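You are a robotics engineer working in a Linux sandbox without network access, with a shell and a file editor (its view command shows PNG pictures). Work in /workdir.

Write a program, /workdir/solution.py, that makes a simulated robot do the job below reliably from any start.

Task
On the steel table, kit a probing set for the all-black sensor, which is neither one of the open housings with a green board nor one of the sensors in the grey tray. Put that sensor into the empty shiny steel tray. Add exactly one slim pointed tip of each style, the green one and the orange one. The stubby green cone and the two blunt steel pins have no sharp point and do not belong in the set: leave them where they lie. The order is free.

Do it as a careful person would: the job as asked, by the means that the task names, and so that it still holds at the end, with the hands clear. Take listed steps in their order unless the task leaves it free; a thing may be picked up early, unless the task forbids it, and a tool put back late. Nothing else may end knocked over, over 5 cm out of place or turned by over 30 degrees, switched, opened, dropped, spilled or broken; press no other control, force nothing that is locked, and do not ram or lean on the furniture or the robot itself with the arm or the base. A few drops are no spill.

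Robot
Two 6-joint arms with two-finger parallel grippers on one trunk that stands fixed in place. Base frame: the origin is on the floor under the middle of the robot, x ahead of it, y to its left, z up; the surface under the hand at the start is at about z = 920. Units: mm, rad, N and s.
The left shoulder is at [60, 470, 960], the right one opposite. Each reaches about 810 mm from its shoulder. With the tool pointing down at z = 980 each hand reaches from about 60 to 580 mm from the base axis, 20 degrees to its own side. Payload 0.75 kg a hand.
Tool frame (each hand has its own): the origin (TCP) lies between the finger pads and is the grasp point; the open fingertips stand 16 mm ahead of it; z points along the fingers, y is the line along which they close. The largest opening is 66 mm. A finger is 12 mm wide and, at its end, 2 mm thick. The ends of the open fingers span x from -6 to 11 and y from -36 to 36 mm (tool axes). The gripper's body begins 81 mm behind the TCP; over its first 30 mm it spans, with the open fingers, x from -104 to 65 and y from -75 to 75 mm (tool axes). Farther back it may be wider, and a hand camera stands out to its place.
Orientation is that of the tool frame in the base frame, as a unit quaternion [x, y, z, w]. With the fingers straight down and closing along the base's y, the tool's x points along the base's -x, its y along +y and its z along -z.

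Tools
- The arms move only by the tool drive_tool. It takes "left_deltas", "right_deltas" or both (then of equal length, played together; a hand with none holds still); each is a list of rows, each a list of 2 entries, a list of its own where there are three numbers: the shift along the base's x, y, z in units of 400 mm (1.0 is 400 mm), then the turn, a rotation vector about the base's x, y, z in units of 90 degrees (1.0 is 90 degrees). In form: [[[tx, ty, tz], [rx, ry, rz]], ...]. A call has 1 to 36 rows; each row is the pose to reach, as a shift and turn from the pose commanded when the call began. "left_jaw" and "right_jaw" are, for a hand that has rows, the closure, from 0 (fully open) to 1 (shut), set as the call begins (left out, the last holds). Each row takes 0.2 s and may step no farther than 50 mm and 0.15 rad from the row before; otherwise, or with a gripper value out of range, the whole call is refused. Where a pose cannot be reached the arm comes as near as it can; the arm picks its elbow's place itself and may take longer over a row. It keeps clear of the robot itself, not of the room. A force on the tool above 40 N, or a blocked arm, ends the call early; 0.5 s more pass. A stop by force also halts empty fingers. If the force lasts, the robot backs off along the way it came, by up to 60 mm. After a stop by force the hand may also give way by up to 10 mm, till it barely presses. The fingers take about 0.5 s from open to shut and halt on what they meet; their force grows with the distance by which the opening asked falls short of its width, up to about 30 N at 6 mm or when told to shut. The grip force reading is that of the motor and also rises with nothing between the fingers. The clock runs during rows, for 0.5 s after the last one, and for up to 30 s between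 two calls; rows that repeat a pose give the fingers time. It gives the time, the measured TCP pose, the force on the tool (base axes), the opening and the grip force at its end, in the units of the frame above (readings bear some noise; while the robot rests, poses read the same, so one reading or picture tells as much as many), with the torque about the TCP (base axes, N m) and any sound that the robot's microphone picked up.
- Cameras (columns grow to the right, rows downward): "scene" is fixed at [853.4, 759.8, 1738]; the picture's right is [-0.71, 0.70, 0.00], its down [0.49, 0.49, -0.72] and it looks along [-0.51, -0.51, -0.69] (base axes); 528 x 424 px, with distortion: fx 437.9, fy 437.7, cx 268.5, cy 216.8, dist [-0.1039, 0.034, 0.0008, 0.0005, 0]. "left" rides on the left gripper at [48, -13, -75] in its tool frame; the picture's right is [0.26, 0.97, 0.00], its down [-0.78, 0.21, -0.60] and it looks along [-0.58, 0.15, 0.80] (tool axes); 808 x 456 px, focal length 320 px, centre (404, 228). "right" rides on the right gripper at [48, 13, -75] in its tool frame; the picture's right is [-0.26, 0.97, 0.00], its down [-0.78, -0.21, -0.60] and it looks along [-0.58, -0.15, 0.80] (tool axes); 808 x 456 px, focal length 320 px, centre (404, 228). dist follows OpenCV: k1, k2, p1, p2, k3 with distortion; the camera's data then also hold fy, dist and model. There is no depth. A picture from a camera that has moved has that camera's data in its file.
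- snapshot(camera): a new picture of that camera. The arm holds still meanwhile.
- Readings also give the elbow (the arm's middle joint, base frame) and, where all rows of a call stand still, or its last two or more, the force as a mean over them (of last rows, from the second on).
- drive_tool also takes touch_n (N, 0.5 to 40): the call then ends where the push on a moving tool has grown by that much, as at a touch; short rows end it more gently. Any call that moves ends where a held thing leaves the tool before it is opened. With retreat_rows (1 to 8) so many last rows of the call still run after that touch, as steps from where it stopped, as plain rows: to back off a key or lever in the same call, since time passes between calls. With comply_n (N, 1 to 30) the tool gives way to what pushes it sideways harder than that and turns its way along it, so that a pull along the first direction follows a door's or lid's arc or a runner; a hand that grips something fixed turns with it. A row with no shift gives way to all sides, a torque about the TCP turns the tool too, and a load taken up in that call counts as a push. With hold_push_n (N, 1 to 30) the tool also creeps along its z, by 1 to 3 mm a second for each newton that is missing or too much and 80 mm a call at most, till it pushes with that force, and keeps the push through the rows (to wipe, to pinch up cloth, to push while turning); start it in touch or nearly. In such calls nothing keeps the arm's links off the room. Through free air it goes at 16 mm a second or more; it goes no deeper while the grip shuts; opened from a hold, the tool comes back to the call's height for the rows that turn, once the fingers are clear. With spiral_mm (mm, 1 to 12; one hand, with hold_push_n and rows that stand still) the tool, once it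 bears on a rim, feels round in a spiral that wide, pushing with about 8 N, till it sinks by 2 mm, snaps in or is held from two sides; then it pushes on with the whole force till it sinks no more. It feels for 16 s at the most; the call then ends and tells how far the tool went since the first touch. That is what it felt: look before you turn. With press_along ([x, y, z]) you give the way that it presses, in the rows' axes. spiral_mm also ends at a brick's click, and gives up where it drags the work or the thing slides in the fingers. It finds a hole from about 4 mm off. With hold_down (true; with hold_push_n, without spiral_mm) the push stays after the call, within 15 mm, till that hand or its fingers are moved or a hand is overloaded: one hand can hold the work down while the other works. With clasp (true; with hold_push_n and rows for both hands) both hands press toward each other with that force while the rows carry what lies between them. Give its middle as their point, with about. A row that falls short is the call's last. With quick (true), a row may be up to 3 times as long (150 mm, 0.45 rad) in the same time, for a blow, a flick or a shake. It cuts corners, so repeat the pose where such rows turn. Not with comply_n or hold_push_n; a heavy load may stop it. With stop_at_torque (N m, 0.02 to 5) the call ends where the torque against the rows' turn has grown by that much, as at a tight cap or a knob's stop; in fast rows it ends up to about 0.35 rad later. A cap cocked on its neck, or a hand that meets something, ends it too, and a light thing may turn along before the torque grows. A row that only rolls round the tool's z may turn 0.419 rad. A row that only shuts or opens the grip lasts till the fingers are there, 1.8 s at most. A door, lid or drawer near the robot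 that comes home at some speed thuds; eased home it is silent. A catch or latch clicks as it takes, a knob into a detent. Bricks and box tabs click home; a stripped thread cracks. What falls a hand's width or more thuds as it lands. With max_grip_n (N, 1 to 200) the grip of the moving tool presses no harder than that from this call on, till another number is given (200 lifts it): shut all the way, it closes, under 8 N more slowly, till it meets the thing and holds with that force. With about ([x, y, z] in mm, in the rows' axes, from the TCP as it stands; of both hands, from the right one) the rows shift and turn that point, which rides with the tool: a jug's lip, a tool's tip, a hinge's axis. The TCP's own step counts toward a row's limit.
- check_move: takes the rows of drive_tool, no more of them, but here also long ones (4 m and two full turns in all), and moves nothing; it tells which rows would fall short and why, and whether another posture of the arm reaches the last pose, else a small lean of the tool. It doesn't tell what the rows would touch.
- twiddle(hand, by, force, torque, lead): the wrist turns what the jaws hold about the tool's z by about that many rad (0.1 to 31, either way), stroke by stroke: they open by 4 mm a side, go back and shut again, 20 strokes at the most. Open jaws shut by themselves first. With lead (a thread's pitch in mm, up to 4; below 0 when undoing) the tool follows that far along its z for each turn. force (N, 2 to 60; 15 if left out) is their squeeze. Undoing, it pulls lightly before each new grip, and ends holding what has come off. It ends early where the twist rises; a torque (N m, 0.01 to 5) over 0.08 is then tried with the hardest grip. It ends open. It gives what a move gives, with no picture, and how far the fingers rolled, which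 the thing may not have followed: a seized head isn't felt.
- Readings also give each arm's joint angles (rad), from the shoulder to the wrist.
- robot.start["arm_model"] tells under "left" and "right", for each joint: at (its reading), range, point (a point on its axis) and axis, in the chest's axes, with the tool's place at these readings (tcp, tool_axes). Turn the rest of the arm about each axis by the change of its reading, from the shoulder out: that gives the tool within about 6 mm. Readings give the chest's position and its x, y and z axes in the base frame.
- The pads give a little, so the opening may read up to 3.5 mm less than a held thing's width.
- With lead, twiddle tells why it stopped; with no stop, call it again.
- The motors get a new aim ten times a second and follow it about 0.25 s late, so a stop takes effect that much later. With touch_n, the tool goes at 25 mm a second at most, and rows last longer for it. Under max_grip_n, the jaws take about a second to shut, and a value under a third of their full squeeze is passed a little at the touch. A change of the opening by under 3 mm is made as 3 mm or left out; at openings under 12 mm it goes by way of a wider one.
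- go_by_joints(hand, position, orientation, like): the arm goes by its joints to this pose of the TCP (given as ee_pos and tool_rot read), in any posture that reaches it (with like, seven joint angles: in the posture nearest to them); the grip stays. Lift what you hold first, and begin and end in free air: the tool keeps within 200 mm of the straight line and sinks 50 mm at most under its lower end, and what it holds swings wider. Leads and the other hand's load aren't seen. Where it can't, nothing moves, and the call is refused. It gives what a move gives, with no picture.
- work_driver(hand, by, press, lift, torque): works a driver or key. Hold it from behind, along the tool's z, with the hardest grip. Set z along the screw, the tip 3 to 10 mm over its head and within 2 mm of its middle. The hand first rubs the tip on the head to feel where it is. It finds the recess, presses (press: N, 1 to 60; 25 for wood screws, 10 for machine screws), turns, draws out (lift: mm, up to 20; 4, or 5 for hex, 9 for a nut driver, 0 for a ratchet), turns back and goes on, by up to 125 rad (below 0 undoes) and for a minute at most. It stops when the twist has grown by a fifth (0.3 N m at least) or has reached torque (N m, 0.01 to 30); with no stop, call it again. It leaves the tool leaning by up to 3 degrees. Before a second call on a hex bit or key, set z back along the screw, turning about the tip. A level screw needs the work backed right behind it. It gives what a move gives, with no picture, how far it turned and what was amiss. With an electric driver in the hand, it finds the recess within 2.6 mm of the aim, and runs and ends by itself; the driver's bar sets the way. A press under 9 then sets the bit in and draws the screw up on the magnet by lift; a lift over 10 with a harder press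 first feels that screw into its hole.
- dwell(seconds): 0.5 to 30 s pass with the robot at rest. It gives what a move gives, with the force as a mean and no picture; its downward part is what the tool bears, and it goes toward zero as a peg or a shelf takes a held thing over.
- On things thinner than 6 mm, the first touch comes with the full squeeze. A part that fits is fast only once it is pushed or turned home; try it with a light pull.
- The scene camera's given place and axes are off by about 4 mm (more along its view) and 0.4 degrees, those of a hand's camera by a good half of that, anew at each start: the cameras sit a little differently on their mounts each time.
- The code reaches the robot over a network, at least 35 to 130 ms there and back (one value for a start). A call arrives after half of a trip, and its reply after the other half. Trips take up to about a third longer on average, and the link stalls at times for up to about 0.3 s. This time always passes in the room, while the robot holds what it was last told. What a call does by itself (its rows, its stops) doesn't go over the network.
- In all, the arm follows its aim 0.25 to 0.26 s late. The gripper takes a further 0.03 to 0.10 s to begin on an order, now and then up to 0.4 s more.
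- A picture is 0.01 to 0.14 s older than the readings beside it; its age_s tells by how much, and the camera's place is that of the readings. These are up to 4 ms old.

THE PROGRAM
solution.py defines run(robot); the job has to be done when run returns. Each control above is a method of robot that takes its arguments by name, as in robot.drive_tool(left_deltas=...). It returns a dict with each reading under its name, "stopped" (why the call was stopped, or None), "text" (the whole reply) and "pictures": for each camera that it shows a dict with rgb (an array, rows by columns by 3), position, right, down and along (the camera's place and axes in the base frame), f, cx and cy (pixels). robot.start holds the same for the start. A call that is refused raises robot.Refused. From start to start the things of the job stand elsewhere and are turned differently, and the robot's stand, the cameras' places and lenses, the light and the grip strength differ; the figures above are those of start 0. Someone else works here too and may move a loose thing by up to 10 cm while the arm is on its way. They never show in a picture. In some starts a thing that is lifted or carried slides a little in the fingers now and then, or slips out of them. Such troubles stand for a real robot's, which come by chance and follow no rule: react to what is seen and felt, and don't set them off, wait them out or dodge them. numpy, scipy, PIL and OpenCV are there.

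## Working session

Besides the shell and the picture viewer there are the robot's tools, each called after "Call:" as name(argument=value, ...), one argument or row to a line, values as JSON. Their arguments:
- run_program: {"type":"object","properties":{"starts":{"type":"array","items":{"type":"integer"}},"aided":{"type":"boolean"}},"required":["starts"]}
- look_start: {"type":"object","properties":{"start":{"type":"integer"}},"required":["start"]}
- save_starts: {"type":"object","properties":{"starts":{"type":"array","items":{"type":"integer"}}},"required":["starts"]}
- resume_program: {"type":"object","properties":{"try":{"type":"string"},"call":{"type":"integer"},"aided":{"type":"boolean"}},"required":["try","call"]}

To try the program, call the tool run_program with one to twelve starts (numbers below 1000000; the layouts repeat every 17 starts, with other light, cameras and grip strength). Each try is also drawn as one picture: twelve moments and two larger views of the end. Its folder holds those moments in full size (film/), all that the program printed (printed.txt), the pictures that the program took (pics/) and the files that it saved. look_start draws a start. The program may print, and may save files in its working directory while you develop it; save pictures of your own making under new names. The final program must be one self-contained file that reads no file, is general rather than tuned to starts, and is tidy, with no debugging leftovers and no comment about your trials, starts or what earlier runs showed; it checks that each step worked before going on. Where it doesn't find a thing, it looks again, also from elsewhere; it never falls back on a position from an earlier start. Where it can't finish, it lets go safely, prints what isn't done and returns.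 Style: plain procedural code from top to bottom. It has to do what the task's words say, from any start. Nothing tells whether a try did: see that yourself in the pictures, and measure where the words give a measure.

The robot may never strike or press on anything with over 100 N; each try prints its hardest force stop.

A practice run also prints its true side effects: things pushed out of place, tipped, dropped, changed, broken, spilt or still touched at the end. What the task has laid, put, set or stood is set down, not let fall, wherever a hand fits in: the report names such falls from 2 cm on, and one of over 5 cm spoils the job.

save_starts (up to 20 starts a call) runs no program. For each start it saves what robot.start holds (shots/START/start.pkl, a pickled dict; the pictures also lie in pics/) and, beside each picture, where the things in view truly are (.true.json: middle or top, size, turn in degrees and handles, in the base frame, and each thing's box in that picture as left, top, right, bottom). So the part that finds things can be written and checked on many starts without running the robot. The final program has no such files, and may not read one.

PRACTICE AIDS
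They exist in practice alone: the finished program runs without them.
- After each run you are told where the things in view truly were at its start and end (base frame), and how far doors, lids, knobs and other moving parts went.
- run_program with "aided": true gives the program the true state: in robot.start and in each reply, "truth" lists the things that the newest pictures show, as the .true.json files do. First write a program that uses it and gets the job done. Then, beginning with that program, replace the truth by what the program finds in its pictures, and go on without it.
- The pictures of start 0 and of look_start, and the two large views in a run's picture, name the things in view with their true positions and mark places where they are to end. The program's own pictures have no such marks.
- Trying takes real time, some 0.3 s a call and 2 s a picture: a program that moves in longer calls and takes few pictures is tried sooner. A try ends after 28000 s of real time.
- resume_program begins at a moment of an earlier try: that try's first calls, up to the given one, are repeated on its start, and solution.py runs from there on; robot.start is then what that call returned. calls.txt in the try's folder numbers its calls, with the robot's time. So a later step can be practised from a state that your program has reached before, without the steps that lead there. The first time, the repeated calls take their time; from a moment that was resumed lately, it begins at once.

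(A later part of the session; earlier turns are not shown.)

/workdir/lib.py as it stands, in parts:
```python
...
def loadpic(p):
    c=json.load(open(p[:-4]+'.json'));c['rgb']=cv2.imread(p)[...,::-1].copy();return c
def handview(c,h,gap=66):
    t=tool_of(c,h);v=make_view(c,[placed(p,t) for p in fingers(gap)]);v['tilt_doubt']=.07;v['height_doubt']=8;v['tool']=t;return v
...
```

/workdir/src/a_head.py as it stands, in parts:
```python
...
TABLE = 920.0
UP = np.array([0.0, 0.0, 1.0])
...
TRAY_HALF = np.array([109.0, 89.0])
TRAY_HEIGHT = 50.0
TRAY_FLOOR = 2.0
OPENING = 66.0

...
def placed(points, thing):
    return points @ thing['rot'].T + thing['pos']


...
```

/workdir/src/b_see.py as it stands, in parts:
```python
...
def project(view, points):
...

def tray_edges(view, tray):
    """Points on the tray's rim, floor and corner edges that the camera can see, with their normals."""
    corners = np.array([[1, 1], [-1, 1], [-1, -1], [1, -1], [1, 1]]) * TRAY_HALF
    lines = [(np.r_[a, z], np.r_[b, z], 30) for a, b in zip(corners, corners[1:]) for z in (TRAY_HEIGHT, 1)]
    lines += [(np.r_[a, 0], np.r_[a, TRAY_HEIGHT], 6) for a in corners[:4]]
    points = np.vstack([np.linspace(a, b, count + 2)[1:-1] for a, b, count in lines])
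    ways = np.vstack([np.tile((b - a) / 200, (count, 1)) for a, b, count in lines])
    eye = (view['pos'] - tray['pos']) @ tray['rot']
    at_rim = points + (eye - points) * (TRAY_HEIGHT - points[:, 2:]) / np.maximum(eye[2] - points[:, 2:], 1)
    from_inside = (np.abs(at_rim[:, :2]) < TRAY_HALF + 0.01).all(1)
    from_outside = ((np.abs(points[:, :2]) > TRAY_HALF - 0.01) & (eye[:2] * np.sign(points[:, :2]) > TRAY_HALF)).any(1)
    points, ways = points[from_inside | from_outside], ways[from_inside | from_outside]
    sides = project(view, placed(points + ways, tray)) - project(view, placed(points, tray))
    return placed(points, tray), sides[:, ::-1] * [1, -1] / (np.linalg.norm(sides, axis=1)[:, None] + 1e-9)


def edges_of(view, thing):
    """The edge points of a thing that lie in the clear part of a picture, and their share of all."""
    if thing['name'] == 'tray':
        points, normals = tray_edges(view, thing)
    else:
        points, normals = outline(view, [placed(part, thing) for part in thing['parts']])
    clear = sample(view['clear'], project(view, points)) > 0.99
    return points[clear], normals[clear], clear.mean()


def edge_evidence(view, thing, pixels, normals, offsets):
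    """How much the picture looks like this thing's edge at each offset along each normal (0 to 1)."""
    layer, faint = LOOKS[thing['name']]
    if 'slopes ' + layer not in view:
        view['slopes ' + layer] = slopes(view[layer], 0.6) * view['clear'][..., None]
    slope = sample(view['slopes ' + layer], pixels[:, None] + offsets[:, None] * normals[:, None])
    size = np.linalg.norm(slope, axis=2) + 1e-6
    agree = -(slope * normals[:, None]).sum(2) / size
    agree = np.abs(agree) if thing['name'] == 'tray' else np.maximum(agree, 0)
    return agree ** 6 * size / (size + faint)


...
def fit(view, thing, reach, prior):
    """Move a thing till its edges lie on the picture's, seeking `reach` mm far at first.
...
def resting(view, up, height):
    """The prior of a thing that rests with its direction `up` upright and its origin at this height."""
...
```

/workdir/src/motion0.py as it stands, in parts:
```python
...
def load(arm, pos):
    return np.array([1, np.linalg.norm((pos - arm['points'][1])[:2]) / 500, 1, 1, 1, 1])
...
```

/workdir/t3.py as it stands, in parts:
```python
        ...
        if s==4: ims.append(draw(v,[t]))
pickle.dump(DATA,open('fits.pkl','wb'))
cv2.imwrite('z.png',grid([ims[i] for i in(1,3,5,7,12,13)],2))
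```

View /workdir/z.png

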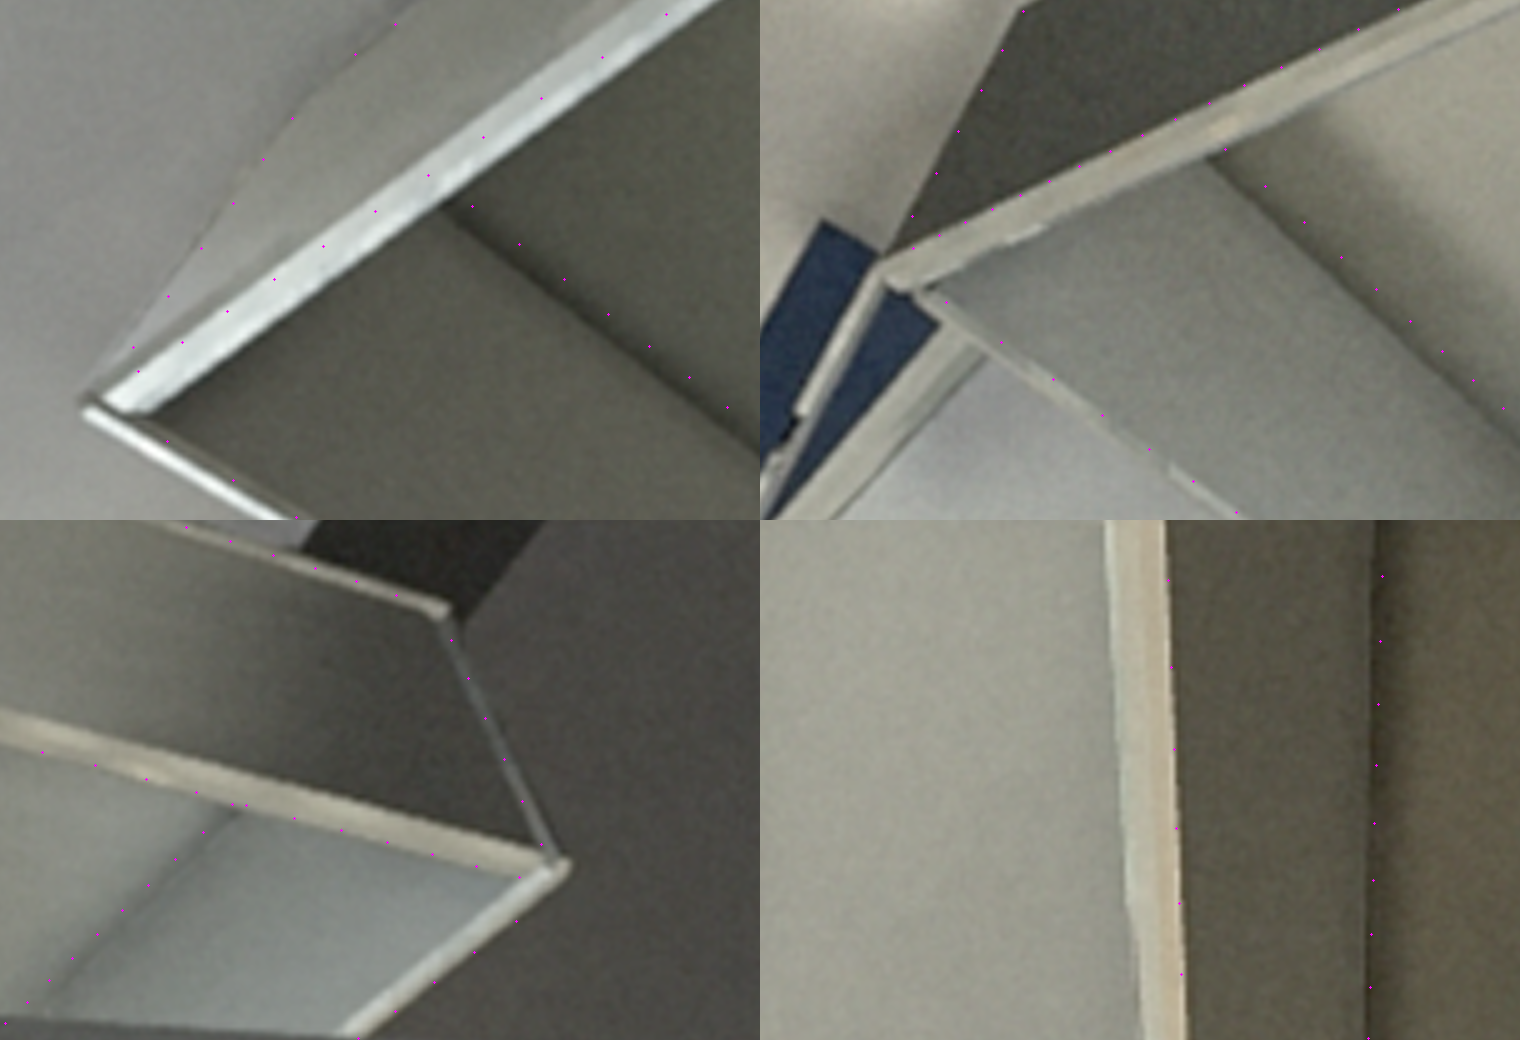

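```bash
cd /workdir; python3 - <<'E'
s=open('src/b_see.py').read()
a=s.index('def tray_edges(');b=s.index('def edges_of(')
s=s[:a]+'''def tray_edges(view, tray):
    """Points and normals on both flanks of the tray's bright rim and of the dark creases that are in sight."""
    eye = (view['pos'] - tray['pos']) @ tray['rot']
    corners = np.array([[1, 1], [-1, 1], [-1, -1], [1, -1], [1, 1]]) * TRAY_HALF
    lines = [(np.r_[a, 0], np.r_[a, TRAY_HEIGHT], 4, 0.5) for a in corners[:4]]
    for a, b in zip(corners, corners[1:]):
        foot = 0 if eye[:2] @ (a + b) > (a + b) @ (a + b) / 2 else TRAY_FLOOR
        lines.append((np.r_[a, foot], np.r_[b, foot], 16, CREASE))
        lines.append((np.r_[a, TRAY_HEIGHT], np.r_[b, TRAY_HEIGHT], 20, -BEAD))
    points = np.vstack([np.linspace(a, b, count + 2)[1:-1] for a, b, count, _ in lines])
    ways = np.vstack([np.tile(b - a, (count, 1)) for a, b, count, _ in lines])
    widths = np.concatenate([np.full(count, width) for _, _, count, width in lines])[:, None]
    at_rim = points + (eye - points) * (TRAY_HEIGHT - points[:, 2:]) / np.maximum(eye[2] - points[:, 2:], 1)
    seen = (np.abs(at_rim[:, :2]) < TRAY_HALF + 0.01).all(1)
    seen |= ((np.abs(points[:, :2]) > TRAY_HALF - 0.01) & (eye[:2] * np.sign(points[:, :2]) > TRAY_HALF)).any(1)
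    across = np.cross(ways, points - eye)
    across /= np.linalg.norm(across, axis=1)[:, None]
    sides = project(view, placed(points + ways / 200, tray)) - project(view, placed(points, tray))
    normals = sides[:, ::-1] * [1, -1] / (np.linalg.norm(sides, axis=1)[:, None] + 1e-9)
    flanks = [placed(points + side * widths * across, tray)[seen] for side in (1, -1)]
    return np.vstack(flanks), np.vstack([normals[seen], -normals[seen]])


'''+s[b:]
s=s.replace('''    agree = -(slope * normals[:, None]).sum(2) / size
    agree = np.abs(agree) if thing['name'] == 'tray' else np.maximum(agree, 0)
''','''    agree = np.maximum(-(slope * normals[:, None]).sum(2) / size, 0)
''')
open('src/b_see.py','w').write(s)
s=open('src/a_head.py').read()
s=s.replace("OPENING = 66.0","BEAD, CREASE = 1.6, 0.8\nOPENING = 66.0")
open('src/a_head.py','w').write(s)
E
cat > t4.py <<'E'
import lib
from lib import *
D=[(handview(loadpic(p),h),t) for p,h,t in pickle.load(open('fits.pkl','rb')) if t['name']=='tray' and t['share']>.5][::2]
v,t=D[1];p,n=tray_edges(v,t);k=len(p)//2
print('sign',((project(v,p[:k])-project(v,p[k:]))*n[:k]).sum(1).round(1)[::12])
def score(x):
    lib.TRAY_HALF[:]=x[:2];lib.TRAY_HEIGHT,lib.TRAY_FLOOR,lib.BEAD,lib.CREASE=x[2:]
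    o=[]
    for i,(v,t) in enumerate(D):
        f=fit(v,t,3,resting(v,UP,TABLE));p,n,_=edges_of(v,f)
        o.append(edge_evidence(v,f,project(v,p),n,np.array([0.])).mean())
    return np.mean(o)
x=np.array([109,89,49.,2,1.6,.8]);best=score(x);print(best,len(D))
for st in(1,1,.5):
    for j in range(1,6):
        for sg in(1,-1):
            while True:
                y=x.copy();y[j]+=sg*st*[1,1,1,1,.3,.3][j];s=score(y)
                if s>best: best,x=s,y
                else: break
    print(x,best,flush=True)
E
time python3 t4.py
```

```text
sign [ 2.4  1.3  2.5 -6.9 -5.3  1.7 -4.4 -3.6  1.8 -3.8 -4.5  2.9 -6.3]
0.5523995311461938 19
[109.   90.   50.    2.    1.6   2.6] 0.5918468426232323
[109.   89.   50.    2.    1.6   2.6] 0.5926224542228095
[109.    89.    50.5    2.     1.45   2.6 ] 0.5936594462152721
real	0m11.425s
user	0m11.153s
sys	0m0.324s
```

```bash
cd /workdir && ls -la . src runs && cat src/a_head.py
```

```text
.:
total 8300
drwxr-xr-x  7 agent agent    4096 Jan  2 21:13 .
drwxr-xr-x 22 root  root     4096 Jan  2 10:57 ..
-rw-r--r--  1 agent agent    1797 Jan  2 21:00 ba.py
-rw-r--r--  1 agent agent    1618 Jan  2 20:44 dev.py
-rw-r--r--  1 agent agent    1061 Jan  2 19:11 e1.py
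-rw-r--r--  1 agent agent    2252 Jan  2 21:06 fing.py
-rw-r--r--  1 agent agent   18313 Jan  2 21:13 fits.pkl
-rw-r--r--  1 agent agent     488 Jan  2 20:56 kin.py
-rw-r--r--  1 agent agent    1310 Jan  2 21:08 lib.py
-rw-r--r--  1 agent agent 1892629 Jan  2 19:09 m0.png
-rw-r--r--  1 agent agent 1838876 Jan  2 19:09 m1.png
-rw-r--r--  1 agent agent 1790251 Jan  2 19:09 m2.png
-rw-r--r--  1 agent agent     731 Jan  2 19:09 mont.py
drwxr-xr-x  2 agent agent    4096 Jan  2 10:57 pics
drwxr-xr-x 10 agent agent    4096 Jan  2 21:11 runs
drwxr-xr-x 22 agent agent    4096 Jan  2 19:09 shots
-rw-r--r--  1 agent agent    5617 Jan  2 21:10 solution.py
drwxr-xr-x  2 agent agent    4096 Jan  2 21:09 src
drwxr-xr-x  3 agent agent    4096 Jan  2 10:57 start0
-rw-r--r--  1 agent agent    1029 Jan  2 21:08 t1.py
-rw-r--r--  1 agent agent    1232 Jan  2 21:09 t2.py
-rw-r--r--  1 agent agent    1205 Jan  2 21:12 t3.py
-rw-r--r--  1 agent agent     894 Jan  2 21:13 t4.py
-rw-r--r--  1 agent agent 1184960 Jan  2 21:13 z.png
-rw-r--r--  1 agent agent     658 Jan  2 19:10 z.py
-rw-r--r--  1 agent agent 1673176 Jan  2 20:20 z2.png

runs:
total 40
drwxr-xr-x 10 agent agent 4096 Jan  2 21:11 .
drwxr-xr-x  7 agent agent 4096 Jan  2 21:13 ..
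drwxr-xr-x  4 agent agent 4096 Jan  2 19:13 002_start0
drwxr-xr-x  4 agent agent 4096 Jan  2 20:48 003_start1
drwxr-xr-x  4 agent agent 4096 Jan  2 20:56 004_start1
drwxr-xr-x  4 agent agent 4096 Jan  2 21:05 005_start7
drwxr-xr-x  4 agent agent 4096 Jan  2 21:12 006_start0
drwxr-xr-x  4 agent agent 4096 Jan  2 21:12 006_start10
drwxr-xr-x  4 agent agent 4096 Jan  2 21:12 006_start15
drwxr-xr-x  4 agent agent 4096 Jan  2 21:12 006_start4

src:
total 40
drwxr-xr-x 2 agent agent  4096 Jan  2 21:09 .
drwxr-xr-x 7 agent agent  4096 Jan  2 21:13 ..
-rw-r--r-- 1 agent agent  2541 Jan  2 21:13 a_head.py
-rw-r--r-- 1 agent agent 18428 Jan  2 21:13 b_see.py
-rw-r--r-- 1 agent agent  4494 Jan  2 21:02 motion0.py
"""Kit the all-black sensor and the green and the orange tip into the steel tray.

Things are found by fitting their shapes to the pictures. Lengths are in mm, angles in rad.
"""
import cv2
import numpy as np
from scipy.spatial import ConvexHull
from scipy.spatial.transform import Rotation

TABLE = 920.0
UP = np.array([0.0, 0.0, 1.0])
HANDS = ('left', 'right')
JOINTS = [0, 1, 3, 4, 5, 6]
TRAY_HALF = np.array([109.0, 89.0])
TRAY_HEIGHT = 50.0
TRAY_FLOOR = 2.0
BEAD, CREASE = 1.6, 0.8
OPENING = 66.0


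# ---------------------------------------------------------------- geometry and shapes

def turn(vector):
    return Rotation.from_rotvec(vector).as_matrix()


def turn_between(start, end):
    return Rotation.from_matrix(end @ start.T).as_rotvec()


def heading_of(vector):
    return np.arctan2(vector[1], vector[0])


def level_unit(heading):
    return np.array([np.cos(heading), np.sin(heading), 0.0])


def uprighting(direction):
    """The least rotation that stands a unit vector upright."""
    axis = np.cross(direction, UP)
    return turn(axis / (np.linalg.norm(axis) + 1e-9) * np.arccos(np.clip(direction[2], -1, 1)))


def placed(points, thing):
    return points @ thing['rot'].T + thing['pos']


def block(xs, ys, zs):
    return np.array([[x, y, z] for x in xs for y in ys for z in zs], float)


def ring(centre, radius, axis, count=16):
    """Points on a circle round the x, y or z axis (0, 1 or 2)."""
    angles = np.arange(count) * 2 * np.pi / count
    return np.roll(np.c_[0 * angles, np.cos(angles), np.sin(angles)], axis, 1) * radius + centre


# Shapes are lists of convex parts. The sensor's origin is under its port, a tip's in its hub.
SENSOR = [
    np.vstack([block((-20.5, 20.5), (-13, 47), (0, 30)), block((-18.5, 18.5), (-11, 45), (33.5,))]),
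    block((-18, 18), (-47, -13), (1, 25.5)),
    np.vstack([ring([x, 14, z], 13, 2) for x in (-39, 39) for z in (0, 17)] + [block((-20, 20), (-11, 39), (0, 17))]),
    np.vstack([ring([0, 0, z], 10, 2) for z in (33, 49)]),
    np.vstack([ring([0, 0, z], 7, 2) for z in (49, 73)]),
]
TIP = [
    np.vstack([ring([-9, 0, 0], 7.2, 0), ring([9, 0, 0], 7.8, 0)]),
    np.vstack([ring([9, 0, 0], 5.3, 0), ring([36, 0, 0], 0.7, 0)]),
]
TIP_RADIUS = 7.5
FINGER = [
    np.vstack([block((-2, 8), (0, 1), (16,)), block((-14, 22), (0, 21), (-58,))]),
    np.vstack([ring([18, y, -51], 11, 1) for y in (2, 22)]),
    block((-14, 20), (2, 23), (-55, -81)),
]


def fingers(gap):
    return [(part + [0, gap / 2, 0]) * [1, side, 1] for side in (-1, 1) for part in FINGER]
```

```bash
cd /workdir && cat src/b_see.py
```

```text
# ---------------------------------------------------------------- pictures

def project(view, points):
    local = (points - view['pos']) @ view['axes'].T
    x, y = np.moveaxis(local[..., :2] / np.maximum(local[..., 2:], 2.0), -1, 0)
    if view['dist'].any():
        k1, k2, p1, p2, k3 = view['dist']
        r = np.minimum(x * x + y * y, 2.0)
        grow = 1 + k1 * r + k2 * r ** 2 + k3 * r ** 3
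        x, y = x * grow + 2 * p1 * x * y + p2 * (r + 2 * x * x), y * grow + p1 * (r + 2 * y * y) + 2 * p2 * x * y
    return np.stack([x, y], -1) * view['focal'] + view['centre']


def back_project(view, pixels, height):
    """Where the rays through these pixels meet the level plane at this height."""
    flat = (np.asarray(pixels, float).reshape(-1, 1, 2) - view['centre']) / view['focal']
    rays = np.c_[cv2.undistortPoints(flat, np.eye(3), view['dist'])[:, 0], np.ones(len(flat))] @ view['axes']
    return view['pos'] + rays * (height - view['pos'][2]) / np.minimum(rays[:, 2:], -1e-3)


def pixels_per_mm(view, point):
    return view['focal'][0] / max((point - view['pos']) @ view['axes'][2], 30)


def sample(image, pixels):
    flat = pixels.astype(np.float32).reshape(len(pixels), -1, 2)
    return cv2.remap(image, flat, None, cv2.INTER_LINEAR).reshape(pixels.shape[:-1] + image.shape[2:])


def paint(view, parts):
    """The mask of the pixels that these convex parts cover."""
    mask = np.zeros(view['rgb'].shape[:2], np.uint8)
    for part in parts:
        pixels = np.clip(project(view, part), -20000, 20000)
        cv2.fillConvexPoly(mask, cv2.convexHull(np.round(pixels * 8).astype(np.int32)), 1, shift=3)
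    return mask


def spread(mask, pixels):
    return cv2.dilate(mask.astype(np.uint8), cv2.getStructuringElement(cv2.MORPH_ELLIPSE, (2 * pixels + 1,) * 2))


def make_view(picture, hidden=()):
    """A picture with its camera and the layers that the fits use; `hidden` parts mask it."""
    view = dict(rgb=picture['rgb'], pos=np.array(picture['position'], float),
                axes=np.array([picture['right'], picture['down'], picture['along']], float),
                focal=np.array([picture['f'], picture.get('fy', picture['f'])]),
                centre=np.array([picture['cx'], picture['cy']]) - 0.5,
                dist=np.array(picture.get('dist', np.zeros(5)), float), tilt_doubt=0.001, height_doubt=0.5)
    clear = 1 - spread(paint(view, hidden), 4)
    clear[:3], clear[-3:], clear[:, :3], clear[:, -3:] = 0, 0, 0, 0
    view['clear'] = clear.astype(np.float32)
    rgb = cv2.GaussianBlur(picture['rgb'].astype(np.float32), (0, 0), 0.7)
    grey = rgb.mean(2)
    steel = (clear > 0) & (grey > np.percentile(grey[clear > 0], 45)) & (grey < 235)
    white = np.median(rgb[steel], 0) if steel.any() else np.ones(3)
    red, green, blue = np.moveaxis(rgb * np.float32(white.mean() / white), 2, 0)
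    floor = 0.25 * np.float32(white.mean())
    view['dark'] = -np.log(grey + floor / 2)
    view['green'] = np.clip(np.minimum(green - red, 1.3 * (green - blue)) / (green + floor), 0, 1)
    view['orange'] = np.clip(np.minimum(1.2 * (red - green), 4 * (green - blue)) / (red + floor), 0, 1)
    return view


def slopes(layer, blur):
    smooth = cv2.GaussianBlur(layer, (0, 0), blur)
    return np.dstack([cv2.Sobel(smooth, cv2.CV_32F, 1, 0), cv2.Sobel(smooth, cv2.CV_32F, 0, 1)]) / 8


# ---------------------------------------------------------------- fitting shapes to edges

def outline(view, parts, count=160):
    """Points on the silhouette of convex parts, with their outward normals in the picture."""
    hulls = []
    for part in parts:
        pixels = project(view, part)
        order = cv2.convexHull(pixels.astype(np.float32), returnPoints=False).ravel()
        sides = np.roll(pixels[order], -1, 0) - pixels[order]
        lengths = np.linalg.norm(sides, axis=1) + 1e-9
        hulls.append((part[order], pixels[order], lengths, sides[:, ::-1] * [1, -1] / lengths[:, None]))
    spacing = sum(hull[2].sum() for hull in hulls) / (2 * count)
    points, normals = [], []
    for corners, _, lengths, outward in hulls:
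        ends = np.cumsum(lengths)
        along = np.arange(spacing / 2, ends[-1], spacing)
        side = np.searchsorted(ends, along)
        share = ((ends[side] - along) / lengths[side])[:, None]
        points.append(corners[side] * share + np.roll(corners, -1, 0)[side] * (1 - share))
        normals.append(outward[side])
    points, normals = np.vstack(points), np.vstack(normals)
    beyond = project(view, points) + 0.7 * normals
    free = np.ones(len(points), bool)
    for _, pixels, _, outward in hulls:
        free &= (beyond @ outward.T - (pixels * outward).sum(1)).max(1) > 0
    return points[free], normals[free]


def tray_edges(view, tray):
    """Points and normals on both flanks of the tray's bright rim and of the dark creases that are in sight."""
    eye = (view['pos'] - tray['pos']) @ tray['rot']
    corners = np.array([[1, 1], [-1, 1], [-1, -1], [1, -1], [1, 1]]) * TRAY_HALF
    lines = [(np.r_[a, 0], np.r_[a, TRAY_HEIGHT], 4, 0.5) for a in corners[:4]]
    for a, b in zip(corners, corners[1:]):
        foot = 0 if eye[:2] @ (a + b) > (a + b) @ (a + b) / 2 else TRAY_FLOOR
        lines.append((np.r_[a, foot], np.r_[b, foot], 16, CREASE))
        lines.append((np.r_[a, TRAY_HEIGHT], np.r_[b, TRAY_HEIGHT], 20, -BEAD))
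    points = np.vstack([np.linspace(a, b, count + 2)[1:-1] for a, b, count, _ in lines])
    ways = np.vstack([np.tile(b - a, (count, 1)) for a, b, count, _ in lines])
    widths = np.concatenate([np.full(count, width) for _, _, count, width in lines])[:, None]
    at_rim = points + (eye - points) * (TRAY_HEIGHT - points[:, 2:]) / np.maximum(eye[2] - points[:, 2:], 1)
    seen = (np.abs(at_rim[:, :2]) < TRAY_HALF + 0.01).all(1)
    seen |= ((np.abs(points[:, :2]) > TRAY_HALF - 0.01) & (eye[:2] * np.sign(points[:, :2]) > TRAY_HALF)).any(1)
    across = np.cross(ways, points - eye)
    across /= np.linalg.norm(across, axis=1)[:, None]
    sides = project(view, placed(points + ways / 200, tray)) - project(view, placed(points, tray))
    normals = sides[:, ::-1] * [1, -1] / (np.linalg.norm(sides, axis=1)[:, None] + 1e-9)
    flanks = [placed(points + side * widths * across, tray)[seen] for side in (1, -1)]
    return np.vstack(flanks), np.vstack([normals[seen], -normals[seen]])


def edges_of(view, thing):
    """The edge points of a thing that lie in the clear part of a picture, and their share of all."""
    if thing['name'] == 'tray':
        points, normals = tray_edges(view, thing)
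    else:
        points, normals = outline(view, [placed(part, thing) for part in thing['parts']])
    clear = sample(view['clear'], project(view, points)) > 0.99
    return points[clear], normals[clear], clear.mean()


def edge_evidence(view, thing, pixels, normals, offsets):
    """How much the picture looks like this thing's edge at each offset along each normal (0 to 1)."""
    layer, faint = LOOKS[thing['name']]
    if 'slopes ' + layer not in view:
        view['slopes ' + layer] = slopes(view[layer], 0.6) * view['clear'][..., None]
    slope = sample(view['slopes ' + layer], pixels[:, None] + offsets[:, None] * normals[:, None])
    size = np.linalg.norm(slope, axis=2) + 1e-6
    agree = np.maximum(-(slope * normals[:, None]).sum(2) / size, 0)
    return agree ** 6 * size / (size + faint)


LOOKS = {'tray': ('dark', 0.015), 'sensor': ('dark', 0.04), 'fingers': ('dark', 0.04),
         'green tip': ('green', 0.03), 'orange tip': ('orange', 0.03)}


def fit(view, thing, reach, prior):
    """Move a thing till its edges lie on the picture's, seeking `reach` mm far at first.

    `prior(thing)` gives the rows and misses that say what is known of its pose beforehand.
    The result holds its score (0 to 1) and the share of its outline that was in sight.
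    """
    thing = dict(thing, score=0.0, share=0.0)
    first = max(reach * pixels_per_mm(view, thing['pos']), 3.0)
    for width in np.geomspace(first, 1.5, 9):
        points, normals, _ = edges_of(view, thing)
        if len(points) < 20:
            return thing
        pixels = project(view, points)
        offsets = np.arange(-np.ceil(1.5 * width), np.ceil(1.5 * width) + 0.1, 0.5)
        evidence = edge_evidence(view, thing, pixels, normals, offsets) ** 3
        slope = np.stack([((project(view, points + step) - pixels) * normals).sum(1) for step in np.eye(3)], 1)
        rows = np.c_[slope, np.cross(points - thing['pos'], slope)]
        known, miss = prior(thing)
        change = np.zeros(6)
        for narrow in (0.7, 0.55, 0.4):
            near = evidence * np.exp(-0.5 * ((offsets - (rows @ change)[:, None]) / (narrow * width)) ** 2)
            total = near.sum(1) + 1e-9
            weight = total / (total + 0.1) * 0.3 / max(0.25 * width, 0.6) ** 2
            change = np.linalg.solve(rows.T * weight @ rows + known.T @ known + np.diag([1e-3] * 3 + [1] * 3),
                                     rows.T * weight @ (near @ offsets / total) + known.T @ miss)
        thing['pos'], thing['rot'] = thing['pos'] + change[:3], turn(change[3:]) @ thing['rot']
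    points, normals, thing['share'] = edges_of(view, thing)
    if len(points) >= 20:
        evidence = edge_evidence(view, thing, project(view, points), normals, np.arange(-1.5, 1.6, 0.5))
        thing['score'] = evidence.max(1).mean()
    return thing


def resting(view, up, height):
    """The prior of a thing that rests with its direction `up` upright and its origin at this height."""
    def prior(thing):
        normal, sight = thing['rot'] @ up, view['pos'] - thing['pos']
        rows = np.array([[0, 0, 0, 0, 1, 0], [0, 0, 0, -1, 0, 0], np.r_[-normal, np.cross(normal, sight)]])
        miss = np.r_[-normal[:2], view['pos'][2] - height - normal @ sight]
        doubt = np.array([view['tilt_doubt'], view['tilt_doubt'], view['height_doubt']])
        return rows / doubt[:, None], miss / doubt
    return prior


def staying(pose, shift_doubt, turn_doubt):
    """The prior of a thing that is near this pose."""
    def prior(thing):
        doubt = np.repeat([shift_doubt, turn_doubt], 3)
        return np.diag(1 / doubt), np.r_[pose['pos'] - thing['pos'], turn_between(thing['rot'], pose['rot'])] / doubt
    return prior


# ---------------------------------------------------------------- finding the things

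def top_view(view, layer, height, centre, radius, cell):
    """A layer seen from above on a level plane: its values, where they are clear, and their places."""
    steps = np.arange(-radius, radius + 1, cell)
    places = np.dstack(np.meshgrid(centre[0] + steps, centre[1] + steps, [height]))
    pixels = project(view, places)
    blur = max(0.4 * cell * pixels_per_mm(view, np.r_[centre[:2], height]), 0.3)
    ahead = (places - view['pos']) @ view['axes'][2] > 20
    return sample(cv2.GaussianBlur(view[layer], (0, 0), blur), pixels), ahead * sample(view['clear'], pixels), places


def peaks(scores, apart, count):
    """The indices of the highest local maxima of a map."""
    rows, cols = np.nonzero((scores >= cv2.dilate(scores, np.ones((apart, apart)))) & (scores > 0))
    order = np.argsort(-scores[rows, cols])[:count]
    return list(zip(rows[order], cols[order]))


def find_tray(view, centre, radius):
    """The best match of the tray within this radius: its rim is sought from above, then all is fitted."""
    cell, border = 3.0, 50
    dark, clear, places = top_view(view, 'dark', TABLE + TRAY_HEIGHT, centre, radius + border * cell, cell)
    slope = slopes(dark, 0.6)
    size = np.linalg.norm(slope, axis=2) + 1e-6
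    clear = cv2.erode(np.float32(clear > 0.99), np.ones((3, 3)))
    slack = 3 + 2 * int(view['tilt_doubt'] > 0.04)
    span = len(dark) - 2 * border
    headings = np.radians(np.arange(0, 180, 3))
    scores = np.zeros((len(headings), span, span), np.float32)
    for index, heading in enumerate(headings):
        for axis in (0, 1):
            across, along = (level_unit(heading + k * np.pi / 2)[:2] for k in (axis, axis + 1))
            evidence = (slope @ np.float32(across) / size) ** 8 * size / (size + 0.03)
            evidence = np.where(clear, cv2.dilate(evidence, np.ones((slack, slack))), np.float32(0.15))
            for side in (-1, 1):
                line = side * TRAY_HALF[axis] * across + np.outer(np.linspace(-0.95, 0.95, 16), along) * TRAY_HALF[1 - axis]
                cells = border + np.round(line / cell).astype(int)
                scores[index] += np.sqrt(sum(evidence[y:y + span, x:x + span] for x, y in cells) / 16)
    trays = []
    for row, col in peaks(scores.max(0), 5, 5):
        guess = dict(name='tray', pos=np.r_[places[row + border, col + border, :2], TABLE],
                     rot=turn(UP * headings[scores[:, row, col].argmax()]))
        trays.append(fit(view, guess, 3 + slack, resting(view, UP, TABLE)))
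    return max(trays, key=lambda tray: tray['score'] * min(1, 2 * tray['share']))


def dark_spots(view, centre, radius, count):
    """Places where something of the sensor's size is darker than what lies round it."""
    dark, clear, places = top_view(view, 'dark', TABLE + 20, centre, radius + 80, 4.0)
    inner, outer = (cv2.GaussianBlur(np.dstack([dark * clear, clear]), (0, 0), blur) for blur in (5, 14))
    contrast = inner[..., 0] / (inner[..., 1] + 1e-4) - outer[..., 0] / (outer[..., 1] + 1e-4)
    contrast *= (inner[..., 1] > 0.4) & (np.abs(places[..., :2] - centre[:2]).max(2) <= radius)
    return [places[cell] for cell in peaks(np.float32(contrast - 0.03), 15, count)]


def swung(view, thing, spin):
    """A thing turned about the camera."""
    return dict(thing, pos=view['pos'] + turn(spin) @ (thing['pos'] - view['pos']), rot=turn(spin) @ thing['rot'])


def sweep(view, guesses, slack, count):
    """Swing each guess up to `slack` mm across the line of sight; returns those that meet the most edges."""
    name, sight = guesses[0]['name'], guesses[0]['pos'] - view['pos']
    layer, faint = LOOKS[name]
    order = 2 if name == 'tray' else 1
    slope = -slopes(view[layer], 0.8) @ np.complex64([1, 1j]) * view['clear']
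    field = (slope / (np.abs(slope) + 1e-6)) ** order * np.abs(slope) / (np.abs(slope) + faint)
    pitch = max(slack / 10, 2.5)
    field = cv2.GaussianBlur(np.dstack([field.real, field.imag]), (0, 0), 0.8 * pitch * pixels_per_mm(view, guesses[0]['pos']))
    steps = np.arange(-slack, slack + 0.1, pitch) / np.linalg.norm(sight)
    spins = np.dstack(np.meshgrid(steps, steps)).reshape(-1, 2) @ np.linalg.svd(sight[None])[2][1:]
    swings = turn(spins)
    ranked = []
    for guess in guesses:
        points, normals, _ = edges_of(view, guess)
        if len(points) < 20:
            continue
        wanted = (normals[::2] @ [1, 1j]) ** order
        seen = sample(field, project(view, (points[::2] - view['pos']) @ swings.transpose(0, 2, 1) + view['pos']))
        scores = (seen[..., 0] @ wanted.real + seen[..., 1] @ wanted.imag) / (len(wanted) + 10)
        ranked += [(scores.reshape(len(steps), -1)[cell], guess, spins.reshape(len(steps), -1, 3)[cell])
                   for cell in peaks(np.float32(scores.reshape(len(steps), -1)), 5, 2)]
    return [swung(view, guess, spin) for _, guess, spin in sorted(ranked, key=lambda entry: -entry[0])[:count]]


def track(view, thing, prior):
    """Fit a thing whose pose is known but for the camera's error."""
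    sight = thing['pos'] - view['pos']
    distance = np.linalg.norm(sight)
    guesses = [swung(view, thing, sight / distance * view['tilt_doubt'] * k) for k in (-2, -1, 0, 1, 2)]
    guesses = sweep(view, guesses, 14 + 2 * view['tilt_doubt'] * distance, 4) + [thing]
    return max((fit(view, guess, 7, prior) for guess in guesses), key=lambda found: found['score'])


def green_share(view, thing):
    """The share of a thing's picture that is green."""
    inside = (paint(view, [placed(part, thing) for part in thing['parts']]) > 0) & (view['clear'] > 0)
    return (view['green'][inside] > 0.12).sum() / max(inside.sum(), 1)


def find_sensors(view, centre, radius, count):
    """Matches of the all-black sensor, standing on its base, within this radius; the best first."""
    found = []
    for spot in dark_spots(view, centre, radius, count):
        rots = [turn(UP * heading) for heading in np.radians(np.arange(0, 360, 12))]
        guesses = [dict(name='sensor', parts=SENSOR, rot=rot, pos=np.r_[spot[:2], TABLE] - 8 * rot[:, 1]) for rot in rots]
        fits = [fit(view, guess, 6, resting(view, UP, TABLE)) for guess in sweep(view, guesses, 28, 3)]
        best = max(fits, key=lambda thing: thing['score'])
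        best['green'] = green_share(view, best)
        found.append(best)
    return sorted(found, key=lambda thing: -thing['score'])


def find_tips(view, name, centre, radius):
    """Matches of a slim tip of this colour, lying down within this radius; the best first."""
    layer = view[LOOKS[name][0]] * view['clear']
    count, labels, stats, middles = cv2.connectedComponentsWithStats(np.uint8(layer > 0.13))
    found = []
    for label in range(1, count):
        spot = back_project(view, middles[label], TABLE + TIP_RADIUS)[0]
        area = stats[label, cv2.CC_STAT_AREA] / pixels_per_mm(view, spot) ** 2
        if np.linalg.norm((spot - centre)[:2]) > radius or not 60 < area < 2000 or stats[label, cv2.CC_STAT_AREA] < 8:
            continue
        colour = np.percentile(layer[labels == label], 75)
        blob = (labels == label) & (layer > colour / 2)
        spot = back_project(view, np.argwhere(blob).mean(0)[::-1], TABLE + TIP_RADIUS)[0]
        rots = [turn(UP * heading) for heading in np.radians(np.arange(0, 360, 15))]
        guesses = [dict(name=name, parts=TIP, rot=rot, pos=spot - 6 * rot[:, 0]) for rot in rots]
        guesses.sort(key=lambda guess: -overlap(view, guess, blob))
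        fits = [fit(view, guess, 4, resting(view, UP, TABLE + TIP_RADIUS)) for guess in guesses[:3]]
        for tip in fits:
            tip['edge'] = tip['score']
            tip['score'], tip['colour'] = overlap(view, tip, blob), colour
        found.append(max(fits, key=lambda tip: tip['score']))
    return sorted(found, key=lambda tip: -tip['score'])


def overlap(view, thing, blob):
    """Intersection over union of a thing's picture and a mask."""
    shape = (paint(view, [placed(part, thing) for part in thing['parts']]) > 0) & (view['clear'] > 0)
    return np.count_nonzero(shape & blob) / max(np.count_nonzero(shape | blob), 1)
```

```bash
cd /workdir && cat src/motion0.py && cat lib.py && cat t1.py t3.py
```

```text
import numpy as np, pickle
from scipy.spatial.transform import Rotation
JOINTS = [0, 1, 3, 4, 5, 6]
def turn(vector):
    return Rotation.from_rotvec(vector).as_matrix()
def turn_between(start, end):
    return Rotation.from_matrix(end @ start.T).as_rotvec()
def attitude(heading, lean=0.0, roll=0.0):
    return turn([0, 0, heading]) @ turn([0, -lean, 0]) @ turn([0, 0, roll]) @ np.diag([-1.0, 1.0, -1.0])
def forward(arm, joints):
    rot, shift, axes, points = np.eye(3), np.zeros(3), [], []
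    for axis, point, angle in zip(arm['axes'], arm['points'], joints - arm['zero']):
        axes.append(rot @ axis)
        points.append(rot @ point + shift)
        step = turn(axis * angle)
        shift = shift + rot @ (point - step @ point)
        rot = rot @ step
    tcp = rot @ arm['tcp'] + shift
    return tcp, rot @ arm['tool'], np.c_[np.cross(axes, tcp - np.array(points)), axes].T
def inverse(arm, pos, rot, joints):
    weight = np.array([1, 1, 1, 200, 200, 200.0])
    for _ in range(40):
        p, r, jac = forward(arm, joints)
        miss = weight * np.r_[pos - p, turn_between(r, rot)]
        if np.linalg.norm(miss) < 0.05:
            break
        jac = jac * weight[:, None]
        step = np.linalg.solve(jac.T @ jac + 25 * np.eye(6), jac.T @ miss)
        joints = np.clip(joints + step / max(1, np.abs(step).max() / 0.4), *arm['range'].T)
    return joints, np.linalg.norm(miss)
def make_arm(start, hand):
    m = start['arm_model'][hand]
    chest = np.array(start['chest position'])
    axes = np.array(m['axis'])[JOINTS]
    arm = dict(hand=hand, axes=axes / np.linalg.norm(axes, axis=1)[:, None], points=np.array(m['point'])[JOINTS] + chest,
               zero=np.array(m['at'])[JOINTS], range=np.array(m['range'])[JOINTS], tcp=np.array(m['tcp']) + chest,
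               tool=Rotation.from_matrix(np.array(m['tool_axes']).T).as_matrix())
    arm['lag'] = np.array([[-3, -47, -14, -2, -7, -4], [3, -6, 4, 2, 4, 4]]) / 1000
    note(arm, start)
    arm['aim'] = arm['joints'] + arm['lag'].mean(0) * [1, .5, 1, 1, 1, 1]
    return arm
def note(arm, reply):
    h = arm['hand']
    arm['pos'] = np.array(reply[h + '_ee_pos'])
    arm['rot'] = Rotation.from_quat(reply[h + '_tool_rot']).as_matrix()
    arm['joints'] = inverse(arm, arm['pos'], arm['rot'], np.array(reply[h + '_joint angles'])[JOINTS])[0]
    arm['gap'] = reply[h + '_finger_gap']
def load(arm, pos):
    return np.array([1, np.linalg.norm((pos - arm['points'][1])[:2]) / 500, 1, 1, 1, 1])
def drive(robot, arm, pos, rot, step=30, **options):
    shift, spin = pos - arm['pos'], turn_between(arm['rot'], rot)
    count = int(np.clip(np.ceil(max(np.linalg.norm(shift) / step, np.linalg.norm(spin) / .1)), 1, 34))
    joints, aim = arm['joints'], arm['aim']
    lag = aim - joints
    p0, r0, _ = forward(arm, aim)
    rows, run, last = [], np.zeros(6), (p0, r0)
    for k in np.arange(1, count + 1) / count:
        p = arm['pos'] + k * shift
        goal = inverse(arm, p, turn(k * spin) @ arm['rot'], joints)[0]
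        change = goal - joints
        run = np.where(change * run > 0, run + change, change)
        limits = arm['lag'] * load(arm, p)
        full = np.where(change > 0, limits[1], limits[0])
        lag = lag + (full - lag) * np.clip(np.abs(change) / .003, 0, 1) * (np.where(change > 0, full > lag, full < lag) | (np.abs(run) > .03))
        joints = goal
        pc, rc, _ = forward(arm, joints + lag)
        n = int(np.ceil(max(np.linalg.norm(pc - last[0]) / 48, np.linalg.norm(turn_between(last[1], rc)) / .145, .5)))
        for i in range(1, n + 1):
            pi = last[0] + (pc - last[0]) * i / n; ri = turn(turn_between(last[1], rc) * i / n) @ last[1]
            rows.append([((pi - p0) / 400).tolist(), (turn_between(r0, ri) / (np.pi / 2)).tolist()])
        last = pc, rc
    before = arm['joints']
    reply = robot.drive_tool(**{arm['hand'] + '_deltas': rows + rows[-1:]}, **options)
    note(arm, reply)
    arm['aim'] = joints + lag
    seen = (arm['aim'] - arm['joints']) / load(arm, pos)
    for j in range(6):
        if abs(run[j]) > .015 and (arm['joints'][j] - before[j]) * np.sign(run[j]) > .008:
            side = int(run[j] > 0)
            arm['lag'][side, j] += .5 * (seen[j] - arm['lag'][side, j])
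    print(arm['hand'][0], len(rows), (arm['pos'] - pos).round(1), np.degrees(turn_between(rot, arm['rot'])).round(1), reply['stopped'], round(np.linalg.norm(reply[arm['hand']+'_wrist_force'])), (arm['lag'][:, 1:3].T.ravel() * 1000).round())
    return reply
import pickle,json,time,glob,os,sys
for _f in ('a_head','b_see'): exec(compile(open(f'/workdir/src/{_f}.py').read(),_f,'exec'))
np.set_printoptions(suppress=True,precision=2,linewidth=190)
def tool_of(c,h):
    sg=1 if h=='left' else -1
    Rt=np.array([[0.2575*sg,0.966,0.0],[-0.775,0.2065*sg,-0.597],[-0.577,0.154*sg,0.802]])
    T=Rotation.from_matrix(np.array([c['right'],c['down'],c['along']]).T@Rt).as_matrix()
    return dict(pos=np.array(c['position'])-T@np.array([47.7,-12.7*sg,-75]),rot=T)
def loadpic(p):
    c=json.load(open(p[:-4]+'.json'));c['rgb']=cv2.imread(p)[...,::-1].copy();return c
def handview(c,h,gap=66):
    t=tool_of(c,h);v=make_view(c,[placed(p,t) for p in fingers(gap)]);v['tilt_doubt']=.07;v['height_doubt']=8;v['tool']=t;return v
def draw(v,things,scale=1):
    im=np.ascontiguousarray(cv2.resize(v['rgb'][...,::-1],None,fx=scale,fy=scale,interpolation=cv2.INTER_CUBIC))
    for t in things:
        p,n,_=edges_of(v,t)
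        for u in (project(v,p)+.5)*scale-.5: cv2.circle(im,tuple(np.round(u).astype(int)),0 if scale==1 else 1,(255,0,255),-1)
    return im
def grid(ims,n):
    ims=list(ims)
    while len(ims)%n: ims.append(ims[0]*0)
    return np.vstack([np.hstack(ims[i:i+n]) for i in range(0,len(ims),n)])
def yaw(t): return round(np.degrees(heading_of(t['rot'][:,0])),1)
from lib import *
for s in range(20):
    d=pickle.load(open(f'shots/{s}/start.pkl','rb'))
    T=json.load(open(f'shots/{s}/pics/000_scene.true.json'))['things']
    g=lambda n:[x for x in T if x['name']==n]
    v=make_view(d['pictures']['scene']);C=np.array([520,0,920.])
    t0=time.time();t=find_tray(v,C,330);t1=time.time()
    x=g('steel tray')[0]
    o=f"{s} tray {(t['pos']-x['centre']+[0,0,25]).round()} {(yaw(t)-x['yaw']+90)%180-90:.1f} {t['score']:.2f} {t1-t0:.1f}s"
    S=find_sensors(v,C,520,10);x=g('pressure sensor')[0];t2=time.time()
    o+=f" | sens {(S[0]['pos']-x['centre']+[0,0,37]).round()} {(yaw(S[0])-x['yaw']+180)%360-180:.0f} "+' '.join(f"{a['score']:.2f}/{a['green']:.2f}" for a in S[:3])+f" {t2-t1:.1f}s"
    for n,x in zip(('orange tip','green tip'),g('dosing nozzle')):
        F=find_tips(v,n,C,520)
        o+=f" | {n[0]} "+(f"{(F[0]['pos']-x['centre'])[:2].round()} {yaw(F[0]):.0f} " if F else '')+' '.join(f"{a['score']:.2f}/{a['colour']:.2f}" for a in F[:2])
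    print(o,round(time.time()-t2,1))
from lib import *
ims=[];DATA=[]
for s in (0,4,10,15):
    T={t['name']:t for t in json.load(open(f'shots/{s}/pics/000_scene.true.json'))['things']}
    def tr(n,name,**k): return dict(name=name,pos=np.r_[T[n]['centre'][:2],920],rot=turn(UP*np.radians(T[n]['yaw'])),**k)
    P=[p for p in sorted(glob.glob(f'runs/006_start{s}/pics/*.png')) if 'scene' not in p]
    P=[P[1]]+P[2:]
    for i,p in enumerate(P):
        h='left' if 'left' in p else 'right'
        v=handview(loadpic(p),h)
        k=tr('steel tray','tray')
        if i in(11,12): k=tr('pressure sensor','sensor',parts=SENSOR);k['pos']=k['pos']
        if i in(8,9): continue
        t=track(v,k,resting(v,UP,TABLE))
        E=k['rot']@t['rot'].T;tool=v['tool'];d=k['pos']-E@(t['pos']-tool['pos'])-tool['pos']
        e=np.degrees(turn_between(np.eye(3),E))
        print(s,i,h[0],k['name'][0],tool['pos'].round(),'lean',round(np.degrees(np.arccos(-tool['rot'][2,2]))),'E',e.round(1),'tool',(e@tool['rot']).round(1),'d',d.round(1),f"{t['score']:.2f} {t['share']:.2f}")
        DATA.append((p,h,t))
        if s==4: ims.append(draw(v,[t]))
pickle.dump(DATA,open('fits.pkl','wb'))
cv2.imwrite('z.png',grid([ims[i] for i in(1,3,5,7,12,13)],2))
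```

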